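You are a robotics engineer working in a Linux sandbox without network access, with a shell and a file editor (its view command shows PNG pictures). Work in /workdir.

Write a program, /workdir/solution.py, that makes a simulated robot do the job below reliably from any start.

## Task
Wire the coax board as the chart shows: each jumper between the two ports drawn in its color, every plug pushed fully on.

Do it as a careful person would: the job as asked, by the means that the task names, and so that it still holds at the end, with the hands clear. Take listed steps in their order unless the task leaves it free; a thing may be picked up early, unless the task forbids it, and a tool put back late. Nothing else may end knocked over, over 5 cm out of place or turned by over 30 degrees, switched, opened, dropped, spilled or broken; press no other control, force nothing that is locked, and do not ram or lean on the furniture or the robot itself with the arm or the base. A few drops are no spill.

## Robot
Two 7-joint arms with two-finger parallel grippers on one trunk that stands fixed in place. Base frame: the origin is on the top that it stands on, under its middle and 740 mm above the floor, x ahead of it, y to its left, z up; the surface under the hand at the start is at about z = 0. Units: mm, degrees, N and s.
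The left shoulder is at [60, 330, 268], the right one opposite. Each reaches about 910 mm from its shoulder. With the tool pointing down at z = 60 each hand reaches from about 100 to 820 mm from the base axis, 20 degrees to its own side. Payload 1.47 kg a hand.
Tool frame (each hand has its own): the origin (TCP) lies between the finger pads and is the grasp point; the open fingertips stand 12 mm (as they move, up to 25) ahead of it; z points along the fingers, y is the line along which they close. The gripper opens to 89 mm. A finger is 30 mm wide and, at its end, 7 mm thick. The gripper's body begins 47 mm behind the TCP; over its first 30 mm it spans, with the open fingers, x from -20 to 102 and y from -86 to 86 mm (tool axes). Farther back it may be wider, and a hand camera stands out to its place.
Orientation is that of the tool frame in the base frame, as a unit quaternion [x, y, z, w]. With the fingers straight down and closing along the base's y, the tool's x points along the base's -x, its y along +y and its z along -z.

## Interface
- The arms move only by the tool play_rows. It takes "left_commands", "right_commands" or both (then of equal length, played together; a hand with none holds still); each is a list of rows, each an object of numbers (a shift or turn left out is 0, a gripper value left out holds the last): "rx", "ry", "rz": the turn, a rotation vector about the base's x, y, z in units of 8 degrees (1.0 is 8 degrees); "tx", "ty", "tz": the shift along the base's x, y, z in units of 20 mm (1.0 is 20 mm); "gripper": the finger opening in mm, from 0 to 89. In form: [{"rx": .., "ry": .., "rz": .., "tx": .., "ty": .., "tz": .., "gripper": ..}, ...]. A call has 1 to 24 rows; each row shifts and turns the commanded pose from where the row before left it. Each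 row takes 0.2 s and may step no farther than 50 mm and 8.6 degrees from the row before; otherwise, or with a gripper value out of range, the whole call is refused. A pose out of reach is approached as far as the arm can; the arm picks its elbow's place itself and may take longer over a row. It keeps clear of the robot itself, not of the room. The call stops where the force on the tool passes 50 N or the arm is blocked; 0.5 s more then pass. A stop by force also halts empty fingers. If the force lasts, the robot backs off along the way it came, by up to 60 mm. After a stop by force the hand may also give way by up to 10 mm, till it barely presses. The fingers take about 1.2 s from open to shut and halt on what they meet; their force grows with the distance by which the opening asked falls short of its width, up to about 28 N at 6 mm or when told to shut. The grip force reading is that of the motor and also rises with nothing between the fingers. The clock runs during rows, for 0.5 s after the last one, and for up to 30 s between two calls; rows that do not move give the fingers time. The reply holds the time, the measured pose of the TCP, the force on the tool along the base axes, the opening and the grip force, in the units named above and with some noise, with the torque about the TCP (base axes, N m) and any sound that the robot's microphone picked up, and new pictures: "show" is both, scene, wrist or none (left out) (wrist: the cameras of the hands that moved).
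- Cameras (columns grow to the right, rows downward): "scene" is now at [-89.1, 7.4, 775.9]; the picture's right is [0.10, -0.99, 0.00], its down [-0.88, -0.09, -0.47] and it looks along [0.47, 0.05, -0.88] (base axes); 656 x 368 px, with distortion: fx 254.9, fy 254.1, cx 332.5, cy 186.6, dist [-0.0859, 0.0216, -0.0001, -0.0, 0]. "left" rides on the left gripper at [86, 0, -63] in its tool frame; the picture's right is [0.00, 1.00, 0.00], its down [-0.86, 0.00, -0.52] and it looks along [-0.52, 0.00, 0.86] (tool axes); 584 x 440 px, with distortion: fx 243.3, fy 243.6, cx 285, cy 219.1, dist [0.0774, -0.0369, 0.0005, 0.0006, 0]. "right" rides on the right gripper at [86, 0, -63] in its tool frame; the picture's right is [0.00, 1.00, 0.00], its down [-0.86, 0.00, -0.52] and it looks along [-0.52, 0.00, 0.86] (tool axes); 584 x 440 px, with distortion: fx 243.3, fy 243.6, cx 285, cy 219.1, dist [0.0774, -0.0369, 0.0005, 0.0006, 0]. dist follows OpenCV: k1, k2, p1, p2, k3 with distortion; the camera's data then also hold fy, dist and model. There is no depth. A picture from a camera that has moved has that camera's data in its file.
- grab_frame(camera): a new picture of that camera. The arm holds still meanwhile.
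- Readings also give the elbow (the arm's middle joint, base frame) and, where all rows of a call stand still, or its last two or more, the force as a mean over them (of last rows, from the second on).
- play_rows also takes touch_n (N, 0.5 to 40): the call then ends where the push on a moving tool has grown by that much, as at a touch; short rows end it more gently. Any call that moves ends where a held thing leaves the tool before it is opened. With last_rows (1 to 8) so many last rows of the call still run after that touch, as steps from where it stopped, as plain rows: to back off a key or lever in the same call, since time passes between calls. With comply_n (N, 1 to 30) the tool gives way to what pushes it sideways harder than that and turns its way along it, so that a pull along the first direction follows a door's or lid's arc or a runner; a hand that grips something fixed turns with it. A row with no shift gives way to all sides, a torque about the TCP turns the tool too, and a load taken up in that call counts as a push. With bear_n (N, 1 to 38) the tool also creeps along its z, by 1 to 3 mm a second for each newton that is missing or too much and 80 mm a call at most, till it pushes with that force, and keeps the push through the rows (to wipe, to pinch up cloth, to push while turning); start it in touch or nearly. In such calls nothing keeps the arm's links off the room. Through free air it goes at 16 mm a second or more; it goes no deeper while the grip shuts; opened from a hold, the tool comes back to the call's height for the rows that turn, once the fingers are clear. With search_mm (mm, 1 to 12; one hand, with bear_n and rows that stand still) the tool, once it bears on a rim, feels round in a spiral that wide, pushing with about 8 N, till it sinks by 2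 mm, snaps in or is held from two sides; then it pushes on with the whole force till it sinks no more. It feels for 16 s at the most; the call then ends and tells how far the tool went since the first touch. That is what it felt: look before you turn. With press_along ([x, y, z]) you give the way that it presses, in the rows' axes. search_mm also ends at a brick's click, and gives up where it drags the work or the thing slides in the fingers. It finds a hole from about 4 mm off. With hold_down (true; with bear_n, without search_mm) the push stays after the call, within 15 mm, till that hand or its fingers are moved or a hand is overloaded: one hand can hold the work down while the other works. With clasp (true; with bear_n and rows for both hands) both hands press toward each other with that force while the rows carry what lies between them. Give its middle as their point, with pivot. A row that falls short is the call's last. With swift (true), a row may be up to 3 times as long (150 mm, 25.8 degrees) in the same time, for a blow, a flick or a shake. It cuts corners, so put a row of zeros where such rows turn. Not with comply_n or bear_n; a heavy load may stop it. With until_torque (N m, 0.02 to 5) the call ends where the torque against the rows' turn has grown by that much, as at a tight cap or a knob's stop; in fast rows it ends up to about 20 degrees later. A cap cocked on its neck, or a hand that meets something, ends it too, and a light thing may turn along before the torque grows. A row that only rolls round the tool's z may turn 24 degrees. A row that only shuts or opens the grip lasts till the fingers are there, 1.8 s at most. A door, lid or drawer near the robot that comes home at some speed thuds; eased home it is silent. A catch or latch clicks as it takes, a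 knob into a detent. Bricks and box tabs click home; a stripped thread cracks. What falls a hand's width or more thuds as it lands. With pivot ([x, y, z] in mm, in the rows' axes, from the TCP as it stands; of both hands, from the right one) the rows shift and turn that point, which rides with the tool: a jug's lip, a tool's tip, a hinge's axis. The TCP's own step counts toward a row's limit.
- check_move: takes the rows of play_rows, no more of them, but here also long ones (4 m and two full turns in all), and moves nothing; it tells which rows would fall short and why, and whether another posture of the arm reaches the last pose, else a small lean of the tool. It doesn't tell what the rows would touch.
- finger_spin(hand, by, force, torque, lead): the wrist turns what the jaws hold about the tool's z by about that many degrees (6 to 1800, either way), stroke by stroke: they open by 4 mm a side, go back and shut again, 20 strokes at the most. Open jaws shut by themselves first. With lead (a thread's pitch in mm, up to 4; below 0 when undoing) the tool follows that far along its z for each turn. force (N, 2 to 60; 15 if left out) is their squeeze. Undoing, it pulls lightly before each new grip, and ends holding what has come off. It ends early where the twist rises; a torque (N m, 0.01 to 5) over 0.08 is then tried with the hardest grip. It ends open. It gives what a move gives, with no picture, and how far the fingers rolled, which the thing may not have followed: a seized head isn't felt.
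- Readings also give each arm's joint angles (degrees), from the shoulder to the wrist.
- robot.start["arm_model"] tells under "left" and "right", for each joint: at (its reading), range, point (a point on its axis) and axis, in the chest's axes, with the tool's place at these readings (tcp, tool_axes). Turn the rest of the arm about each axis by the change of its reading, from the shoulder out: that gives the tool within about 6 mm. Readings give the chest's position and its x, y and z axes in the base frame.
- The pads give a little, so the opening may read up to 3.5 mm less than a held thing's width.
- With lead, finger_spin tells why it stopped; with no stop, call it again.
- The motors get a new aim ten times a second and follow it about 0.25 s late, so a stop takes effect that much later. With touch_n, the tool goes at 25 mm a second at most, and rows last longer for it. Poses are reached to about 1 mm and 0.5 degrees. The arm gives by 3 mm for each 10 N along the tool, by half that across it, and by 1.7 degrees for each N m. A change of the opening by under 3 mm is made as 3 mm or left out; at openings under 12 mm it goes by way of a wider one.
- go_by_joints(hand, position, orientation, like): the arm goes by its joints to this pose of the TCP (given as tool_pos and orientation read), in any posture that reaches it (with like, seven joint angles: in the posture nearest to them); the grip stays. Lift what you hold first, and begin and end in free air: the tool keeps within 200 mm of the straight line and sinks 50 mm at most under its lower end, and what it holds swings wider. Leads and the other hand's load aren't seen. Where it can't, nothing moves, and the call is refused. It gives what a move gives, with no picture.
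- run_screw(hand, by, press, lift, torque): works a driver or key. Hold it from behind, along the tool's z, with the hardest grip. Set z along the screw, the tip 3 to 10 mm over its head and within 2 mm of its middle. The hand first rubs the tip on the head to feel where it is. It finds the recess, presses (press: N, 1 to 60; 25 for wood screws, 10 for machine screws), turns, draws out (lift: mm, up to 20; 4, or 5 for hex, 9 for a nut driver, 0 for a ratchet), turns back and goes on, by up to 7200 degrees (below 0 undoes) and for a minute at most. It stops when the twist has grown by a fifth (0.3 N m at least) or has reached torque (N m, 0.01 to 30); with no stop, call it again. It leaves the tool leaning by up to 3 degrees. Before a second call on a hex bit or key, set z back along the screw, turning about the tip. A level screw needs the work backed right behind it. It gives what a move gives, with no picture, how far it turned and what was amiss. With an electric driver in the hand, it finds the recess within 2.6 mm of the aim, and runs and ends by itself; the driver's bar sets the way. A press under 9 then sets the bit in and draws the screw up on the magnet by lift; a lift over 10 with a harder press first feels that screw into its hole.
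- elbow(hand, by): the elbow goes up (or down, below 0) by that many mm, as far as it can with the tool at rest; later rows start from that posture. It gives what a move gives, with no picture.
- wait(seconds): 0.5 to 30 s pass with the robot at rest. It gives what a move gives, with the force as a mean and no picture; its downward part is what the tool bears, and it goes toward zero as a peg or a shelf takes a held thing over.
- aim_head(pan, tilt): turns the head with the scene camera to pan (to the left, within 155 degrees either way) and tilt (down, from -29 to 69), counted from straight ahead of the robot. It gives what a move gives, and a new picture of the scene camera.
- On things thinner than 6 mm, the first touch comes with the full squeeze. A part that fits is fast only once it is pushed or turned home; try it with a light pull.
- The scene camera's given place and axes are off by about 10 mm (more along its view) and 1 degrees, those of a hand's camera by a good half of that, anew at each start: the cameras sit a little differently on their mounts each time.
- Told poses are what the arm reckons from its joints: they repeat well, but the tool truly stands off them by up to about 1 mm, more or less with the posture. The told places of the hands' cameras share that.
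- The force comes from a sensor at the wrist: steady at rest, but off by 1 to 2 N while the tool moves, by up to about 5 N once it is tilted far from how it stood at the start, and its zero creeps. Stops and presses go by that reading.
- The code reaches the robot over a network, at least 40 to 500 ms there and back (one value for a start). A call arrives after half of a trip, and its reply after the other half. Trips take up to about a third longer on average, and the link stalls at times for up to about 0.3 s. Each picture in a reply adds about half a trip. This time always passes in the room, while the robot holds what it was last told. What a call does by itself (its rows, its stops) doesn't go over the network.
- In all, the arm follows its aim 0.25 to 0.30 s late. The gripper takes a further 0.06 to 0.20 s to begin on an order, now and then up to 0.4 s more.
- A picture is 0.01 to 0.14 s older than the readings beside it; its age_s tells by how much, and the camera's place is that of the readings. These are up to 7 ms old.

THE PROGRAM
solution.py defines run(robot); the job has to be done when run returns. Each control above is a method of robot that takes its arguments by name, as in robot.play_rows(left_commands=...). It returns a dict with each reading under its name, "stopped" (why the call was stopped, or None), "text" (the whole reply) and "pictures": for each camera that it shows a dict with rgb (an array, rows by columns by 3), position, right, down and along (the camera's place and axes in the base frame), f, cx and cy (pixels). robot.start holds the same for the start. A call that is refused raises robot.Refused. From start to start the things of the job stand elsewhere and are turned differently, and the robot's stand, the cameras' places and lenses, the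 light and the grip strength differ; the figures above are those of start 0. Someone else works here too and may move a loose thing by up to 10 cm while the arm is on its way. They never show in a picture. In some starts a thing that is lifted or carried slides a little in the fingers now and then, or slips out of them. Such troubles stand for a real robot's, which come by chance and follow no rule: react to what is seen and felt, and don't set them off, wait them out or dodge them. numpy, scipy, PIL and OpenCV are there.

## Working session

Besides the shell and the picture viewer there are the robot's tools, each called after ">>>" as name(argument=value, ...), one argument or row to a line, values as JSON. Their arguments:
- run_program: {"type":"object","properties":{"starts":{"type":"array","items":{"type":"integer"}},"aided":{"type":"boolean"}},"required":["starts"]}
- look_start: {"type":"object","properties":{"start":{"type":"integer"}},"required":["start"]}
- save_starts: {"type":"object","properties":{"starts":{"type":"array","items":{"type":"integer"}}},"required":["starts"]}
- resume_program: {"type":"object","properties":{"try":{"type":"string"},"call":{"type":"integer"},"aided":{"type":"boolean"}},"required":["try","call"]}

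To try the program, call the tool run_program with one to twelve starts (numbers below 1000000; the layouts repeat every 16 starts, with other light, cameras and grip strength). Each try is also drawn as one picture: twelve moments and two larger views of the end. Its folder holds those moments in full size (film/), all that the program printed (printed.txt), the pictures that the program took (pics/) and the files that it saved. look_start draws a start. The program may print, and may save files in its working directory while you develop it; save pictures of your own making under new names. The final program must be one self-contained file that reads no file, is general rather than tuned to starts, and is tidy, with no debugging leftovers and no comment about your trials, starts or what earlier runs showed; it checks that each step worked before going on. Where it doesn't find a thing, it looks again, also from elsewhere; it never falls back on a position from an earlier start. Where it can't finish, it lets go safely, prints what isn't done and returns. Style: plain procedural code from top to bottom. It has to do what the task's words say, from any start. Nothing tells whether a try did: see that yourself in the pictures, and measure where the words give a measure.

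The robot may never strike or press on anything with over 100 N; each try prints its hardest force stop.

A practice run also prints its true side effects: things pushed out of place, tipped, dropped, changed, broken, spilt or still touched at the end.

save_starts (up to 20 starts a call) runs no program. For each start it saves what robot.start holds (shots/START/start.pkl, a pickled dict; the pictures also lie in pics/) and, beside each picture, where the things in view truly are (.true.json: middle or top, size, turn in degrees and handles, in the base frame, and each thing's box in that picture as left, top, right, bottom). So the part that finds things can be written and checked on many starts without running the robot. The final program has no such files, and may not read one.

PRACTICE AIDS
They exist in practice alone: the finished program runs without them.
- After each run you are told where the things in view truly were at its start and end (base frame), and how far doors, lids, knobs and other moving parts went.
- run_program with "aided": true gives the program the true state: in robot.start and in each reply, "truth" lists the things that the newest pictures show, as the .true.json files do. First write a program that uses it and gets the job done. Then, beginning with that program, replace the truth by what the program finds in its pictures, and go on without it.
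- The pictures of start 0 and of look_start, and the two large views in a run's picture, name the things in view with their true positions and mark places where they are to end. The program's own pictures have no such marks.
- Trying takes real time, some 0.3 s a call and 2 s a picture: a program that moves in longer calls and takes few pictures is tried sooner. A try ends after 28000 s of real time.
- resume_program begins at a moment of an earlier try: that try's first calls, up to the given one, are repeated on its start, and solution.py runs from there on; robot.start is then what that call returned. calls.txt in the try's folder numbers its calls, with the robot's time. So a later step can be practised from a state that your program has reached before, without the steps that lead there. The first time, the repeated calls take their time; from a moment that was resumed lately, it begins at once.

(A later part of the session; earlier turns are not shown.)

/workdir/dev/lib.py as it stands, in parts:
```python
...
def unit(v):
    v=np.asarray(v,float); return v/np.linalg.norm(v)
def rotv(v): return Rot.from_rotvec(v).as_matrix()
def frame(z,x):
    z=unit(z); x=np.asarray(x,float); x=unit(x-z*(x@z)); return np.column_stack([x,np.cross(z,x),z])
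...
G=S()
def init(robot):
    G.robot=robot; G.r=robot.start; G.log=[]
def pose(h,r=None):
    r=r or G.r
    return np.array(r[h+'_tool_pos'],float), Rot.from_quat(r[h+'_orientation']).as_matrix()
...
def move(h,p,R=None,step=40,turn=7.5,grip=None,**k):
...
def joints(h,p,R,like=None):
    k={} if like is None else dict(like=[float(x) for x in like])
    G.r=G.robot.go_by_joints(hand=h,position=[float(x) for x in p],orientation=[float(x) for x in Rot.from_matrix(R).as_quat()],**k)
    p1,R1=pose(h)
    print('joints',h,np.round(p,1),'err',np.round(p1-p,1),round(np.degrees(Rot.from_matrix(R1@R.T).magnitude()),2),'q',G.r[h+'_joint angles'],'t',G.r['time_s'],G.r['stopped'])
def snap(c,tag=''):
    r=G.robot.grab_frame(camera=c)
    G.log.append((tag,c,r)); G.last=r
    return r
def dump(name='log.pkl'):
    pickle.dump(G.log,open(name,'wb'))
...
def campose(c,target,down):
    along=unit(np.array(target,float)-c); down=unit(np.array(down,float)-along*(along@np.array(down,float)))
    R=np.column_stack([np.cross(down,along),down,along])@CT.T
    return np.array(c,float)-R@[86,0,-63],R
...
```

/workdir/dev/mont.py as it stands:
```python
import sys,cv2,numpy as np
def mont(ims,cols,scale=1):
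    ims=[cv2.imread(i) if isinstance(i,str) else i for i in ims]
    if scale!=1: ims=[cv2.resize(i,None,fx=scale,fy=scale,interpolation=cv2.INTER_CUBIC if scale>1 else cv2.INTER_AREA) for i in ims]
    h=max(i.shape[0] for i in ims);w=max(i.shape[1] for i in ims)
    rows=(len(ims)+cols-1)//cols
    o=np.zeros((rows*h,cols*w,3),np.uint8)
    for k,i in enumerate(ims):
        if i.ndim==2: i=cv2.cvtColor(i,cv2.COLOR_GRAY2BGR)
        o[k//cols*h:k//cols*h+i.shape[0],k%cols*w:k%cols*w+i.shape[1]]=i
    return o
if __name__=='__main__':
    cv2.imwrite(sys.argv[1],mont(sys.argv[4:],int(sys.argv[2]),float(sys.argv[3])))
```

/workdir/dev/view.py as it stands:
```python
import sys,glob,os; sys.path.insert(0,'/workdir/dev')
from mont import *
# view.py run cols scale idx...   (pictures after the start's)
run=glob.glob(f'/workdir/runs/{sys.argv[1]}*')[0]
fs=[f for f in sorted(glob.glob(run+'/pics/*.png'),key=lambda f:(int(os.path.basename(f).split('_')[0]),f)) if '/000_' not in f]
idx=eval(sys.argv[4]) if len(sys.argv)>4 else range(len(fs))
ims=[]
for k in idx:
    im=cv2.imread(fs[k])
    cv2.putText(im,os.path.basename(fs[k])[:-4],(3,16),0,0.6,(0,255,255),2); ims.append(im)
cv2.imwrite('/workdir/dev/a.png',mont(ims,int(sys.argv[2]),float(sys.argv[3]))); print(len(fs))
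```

View /workdir/dev/a.png

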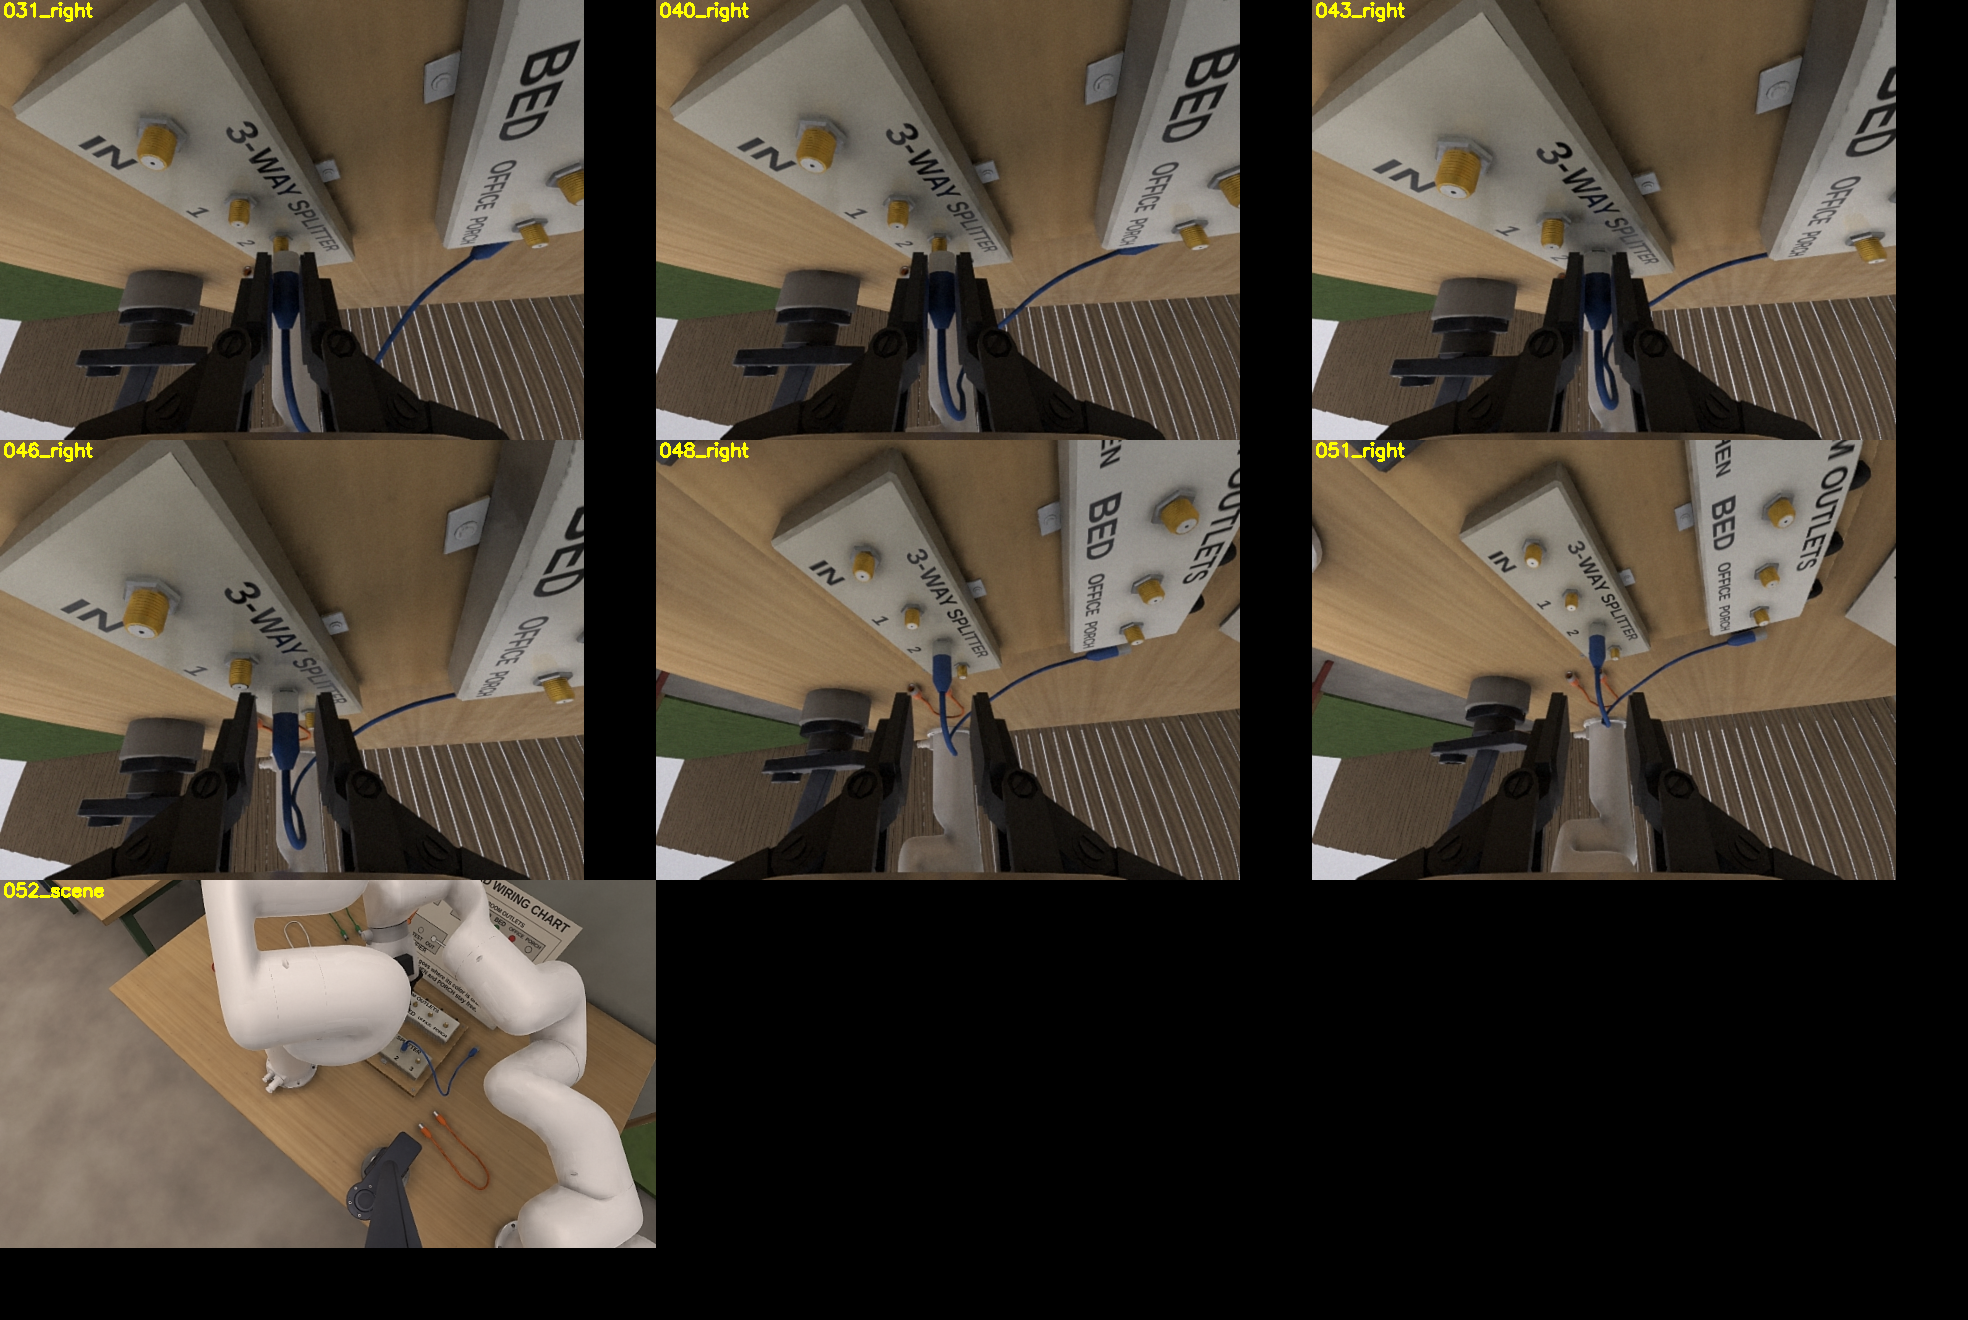

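```bash
cd /workdir; cat > solution.py <<'E'
import sys; sys.path.insert(0,'/workdir/dev')
from lib import *
def tr(col):
    for t in G.last.get('truth',[]):
        if col in t['name']: print('   T',G.r['time_s'],t['name'][-4:],t['centre'],t.get('tilt'),t.get('corners',''))
def run(robot):
    init(robot)
    d=unit([0.42,0.91,0])
    p,R=pose('right')
    joints('left',*campose(np.array([250,330,300.]),[330,0,280],[0,0,1]),like=[-32,-49,33,146,25,79,100])
    move('right',[340,-30,400],R)
    for i in range(4):
        snap('left');tr('blue')
        G.r=robot.wait(seconds=0.5 if i<2 else 5)
    snap('right')
    R2=rotv(np.cross(d,-Z)*np.pi/3)@R
    move('right',[340,-30,400],R2)
    G.r=robot.wait(seconds=3)
    snap('left');tr('blue')
    R2=rotv(np.cross(d,-Z)*np.pi/2)@R
    move('right',[340,-30,380],R2)
    G.r=robot.wait(seconds=3)
    snap('left');tr('blue')
    G.r=robot.wait(seconds=10)
    snap('left');tr('blue')
    dump()
E

```

```text
(no output)
```

>>> resume_program(
  try="005_start1",
  call=16,
  aided=true,
)

```text
start 1: the program ran to its end; ended at 61 s after 19 calls; force stops 0; side effects: cx blue lead a is still touched; picture: runs/008_start1/film.png
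truly, at the start (base frame, mm): orange coax jumper middle [138.0, -124.0, 3.0]; orange coax plug middle [135.0, -18.0, 7.0], turned 65.0 degrees; orange coax plug middle [182.0, -27.0, 7.0], turned 18.0 degrees; white coax jumper middle [370.0, 595.0, 3.0]; white coax plug middle [298.0, 516.0, 7.0], turned -20.0 degrees; white coax plug middle [340.0, 493.0, 7.0], turned 145.0 degrees; red coax jumper middle [185.0, 658.0, 3.0]; red coax plug middle [262.0, 584.0, 7.0], turned -153.0 degrees; blue coax jumper middle [323.0, -101.0, 3.0]; blue coax plug middle [347.0, 3.0, 7.0], turned 17.0 degrees; blue coax plug middle [390.0, -17.0, 7.0], turned -15.0 degrees; green coax jumper middle [537.0, 581.0, 3.0]; green coax plug middle [469.0, 499.0, 7.0], turned -17.0 degrees; green coax plug middle [512.0, 478.0, 7.0], turned 148.0 degrees; wiring chart middle [587.0, 195.0, 133.0], turned -94.0 degrees
truly, at the end (base frame, mm): orange coax jumper middle [138.0, -124.0, 3.0]; orange coax plug middle [135.0, -18.0, 7.0], turned 65.0 degrees; orange coax plug middle [182.0, -27.0, 7.0], turned 18.0 degrees; white coax jumper middle [370.0, 595.0, 3.0]; white coax plug middle [298.0, 516.0, 7.0], turned -20.0 degrees; white coax plug middle [340.0, 493.0, 7.0], turned 145.0 degrees; blue coax jumper middle [301.0, -98.0, 276.0]; blue coax plug middle [331.0, -48.0, 365.0], turned -115.0 degrees; blue coax plug middle [316.0, -113.0, 93.0], turned 90.0 degrees; green coax plug middle [469.0, 499.0, 7.0], turned -17.0 degrees; wiring chart middle [587.0, 195.0, 133.0], turned -94.0 degrees
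joints left [273.7 232.2 335.1] err [-0.   1.  -0.5] 0.09 q [-41.5, -60.1, 3.3, 156.7, 53.6, 107.5, 68.8] t 20.4 None
move right [340 -30 400] err [-0.8  0.2 -0.9] 0.1 F [-0.2, -0.6, -0.3] q [39.1, -48.0, 3.3, 152.7, 53.6, 27.0, -60.4] t 22.5
   T 22.5 mper [281.0, -97.0, 242.0] None [[261.0, -150.0, 84.0], [337.0, -33.0, 377.0], [337.0, -33.0, 377.0], [261.0, -150.0, 84.0]]
   T 22.5 plug [346.0, -16.0, 378.0] 93 
   T 22.5 plug [259.0, -155.0, 66.0] 16 
   T 24.0 mper [297.0, -85.0, 235.0] None [[302.0, -112.0, 69.0], [338.0, -33.0, 377.0], [338.0, -33.0, 377.0], [268.0, -85.0, 231.0]]
   T 24.0 plug [346.0, -15.0, 378.0] 93 
   T 24.0 plug [303.0, -113.0, 50.0] 4 
   T 25.4 mper [302.0, -81.0, 233.0] None [[315.0, -99.0, 67.0], [338.0, -33.0, 377.0], [338.0, -33.0, 377.0], [272.0, -81.0, 234.0]]
   T 25.4 plug [346.0, -15.0, 378.0] 93 
   T 25.4 plug [317.0, -99.0, 48.0] 4 
   T 31.4 mper [304.0, -79.0, 232.0] None [[320.0, -95.0, 66.0], [338.0, -33.0, 377.0], [338.0, -33.0, 377.0], [274.0, -80.0, 233.0]]
   T 31.4 plug [346.0, -15.0, 378.0] 93 
   T 31.4 plug [322.0, -95.0, 48.0] 5 
move right [340 -30 400] err [0.7 0.  0.3] 0.45 F [0.6, 0.1, -0.2] q [19.3, -12.4, 23.6, 100.4, 4.9, 91.2, -22.3] t 40.1
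   T 43.8 mper [298.0, -101.0, 276.0] None [[314.0, -114.0, 118.0], [331.0, -48.0, 392.0], [331.0, -48.0, 392.0], [266.0, -107.0, 279.0]]
   T 43.8 plug [336.0, -39.0, 376.0] 33 
   T 43.8 plug [316.0, -113.0, 93.0] 6 
move right [340 -30 380] err [0.6 0.9 0.3] 0.28 F [0.2, 0.4, -0.3] q [27.5, 16.5, 31.2, 72.6, -13.7, 122.8, -9.7] t 45.6
   T 49.3 mper [301.0, -98.0, 276.0] None [[314.0, -114.0, 118.0], [331.0, -49.0, 384.0], [331.0, -49.0, 384.0], [271.0, -105.0, 280.0]]
   T 49.3 plug [331.0, -48.0, 365.0] 4 
   T 49.3 plug [316.0, -113.0, 93.0] 6 
   T 60.2 mper [301.0, -98.0, 276.0] None [[314.0, -114.0, 118.0], [331.0, -49.0, 384.0], [331.0, -49.0, 384.0], [271.0, -105.0, 280.0]]
   T 60.2 plug [331.0, -48.0, 365.0] 4 
   T 60.2 plug [316.0, -113.0, 93.0] 6
```

```bash
cd /workdir; python3 dev/view.py 008 3 1 "[0,3,4,5,6,7]"
```

```text
8
```

View /workdir/dev/a.png

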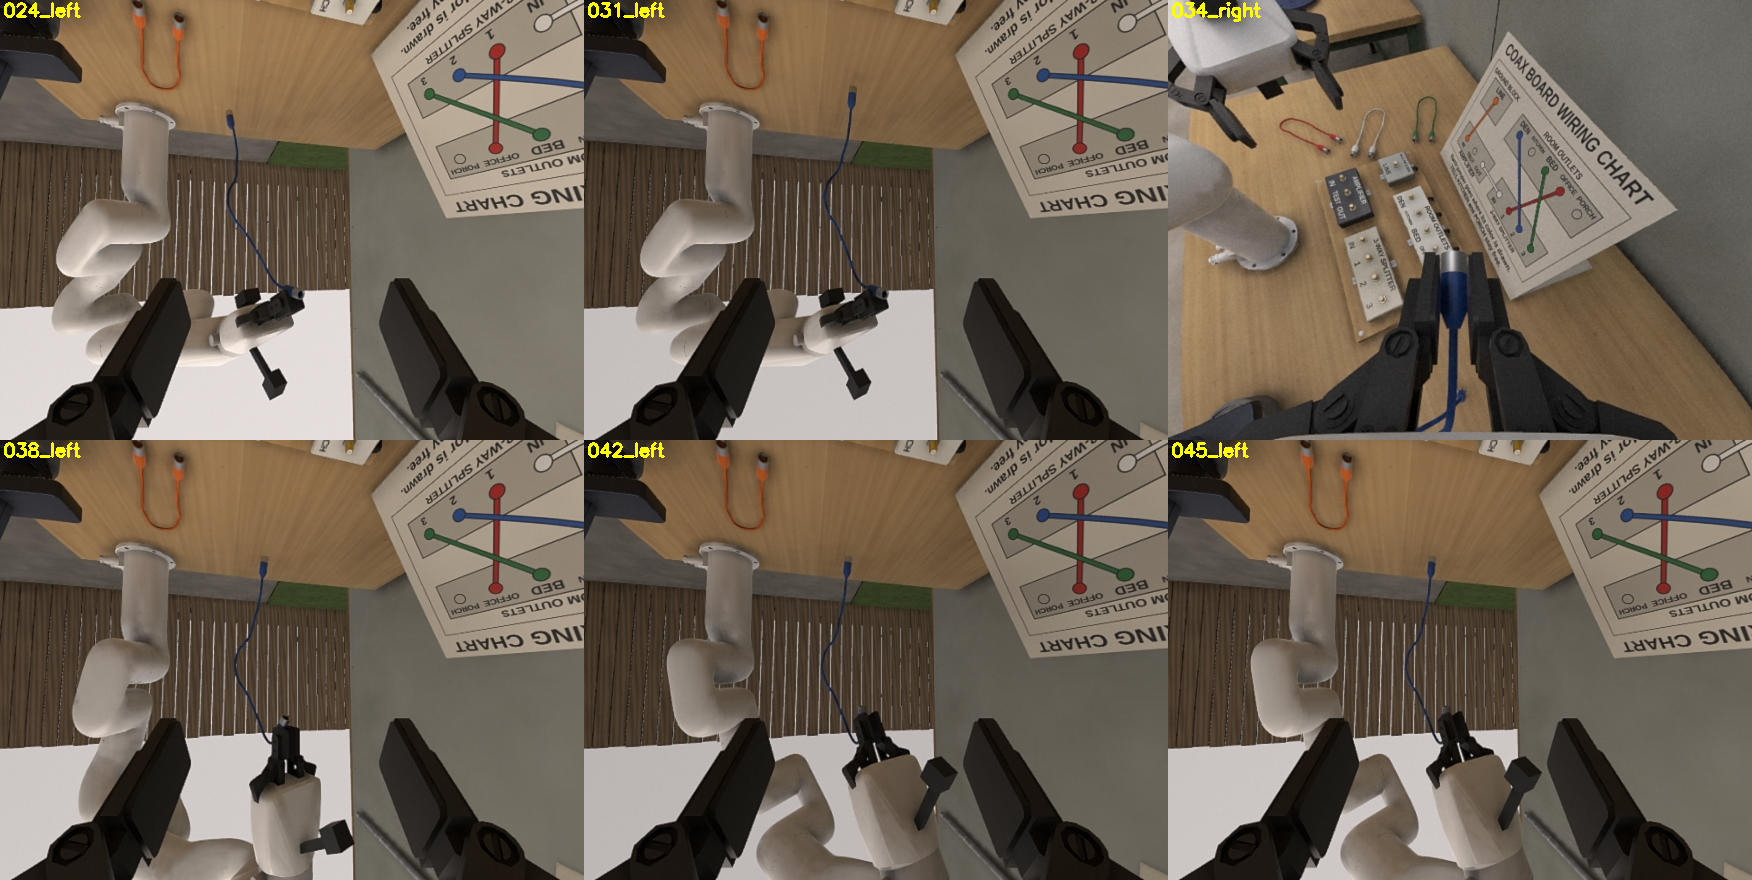

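```bash
cd /workdir; cat > solution.py <<'E'
import sys; sys.path.insert(0,'/workdir/dev')
from lib import *
def run(robot):
    init(robot)
    def D(a): return rotv([0,0,np.radians(a)])@frame([0,0,-1],[-1,0,0])
    for h in ('left','right'):
        p,R=pose(h); move(h,[p[0],p[1],420],R)
    move('right',[260,-100,420],D(0)); snap('right')
    move('left',[300,560,420],D(0)); snap('left')
    move('right',[330,230,420],D(20)); snap('right')
    move('right',[330,200,330],D(20)); snap('right')
    move('right',[300,170,200],D(20)); snap('right')
    move('right',[300,250,200],D(110)); snap('right')
    move('right',[300,170,200],D(200)); snap('right')
    move('right',[250,-50,200],D(140)); snap('right')
    move('right',[330,-150,350],D(90))
    move('left',[330,250,330],D(0)); snap('left')
    move('left',[330,250,200],D(0)); snap('left')
    move('left',[330,280,200],D(-90)); snap('left')
    move('left',[280,250,200],D(-170)); snap('left')
    move('left',[250,560,250],D(-120)); snap('left')
    snap('scene')
    dump()
E
```

```text
(no output)
```

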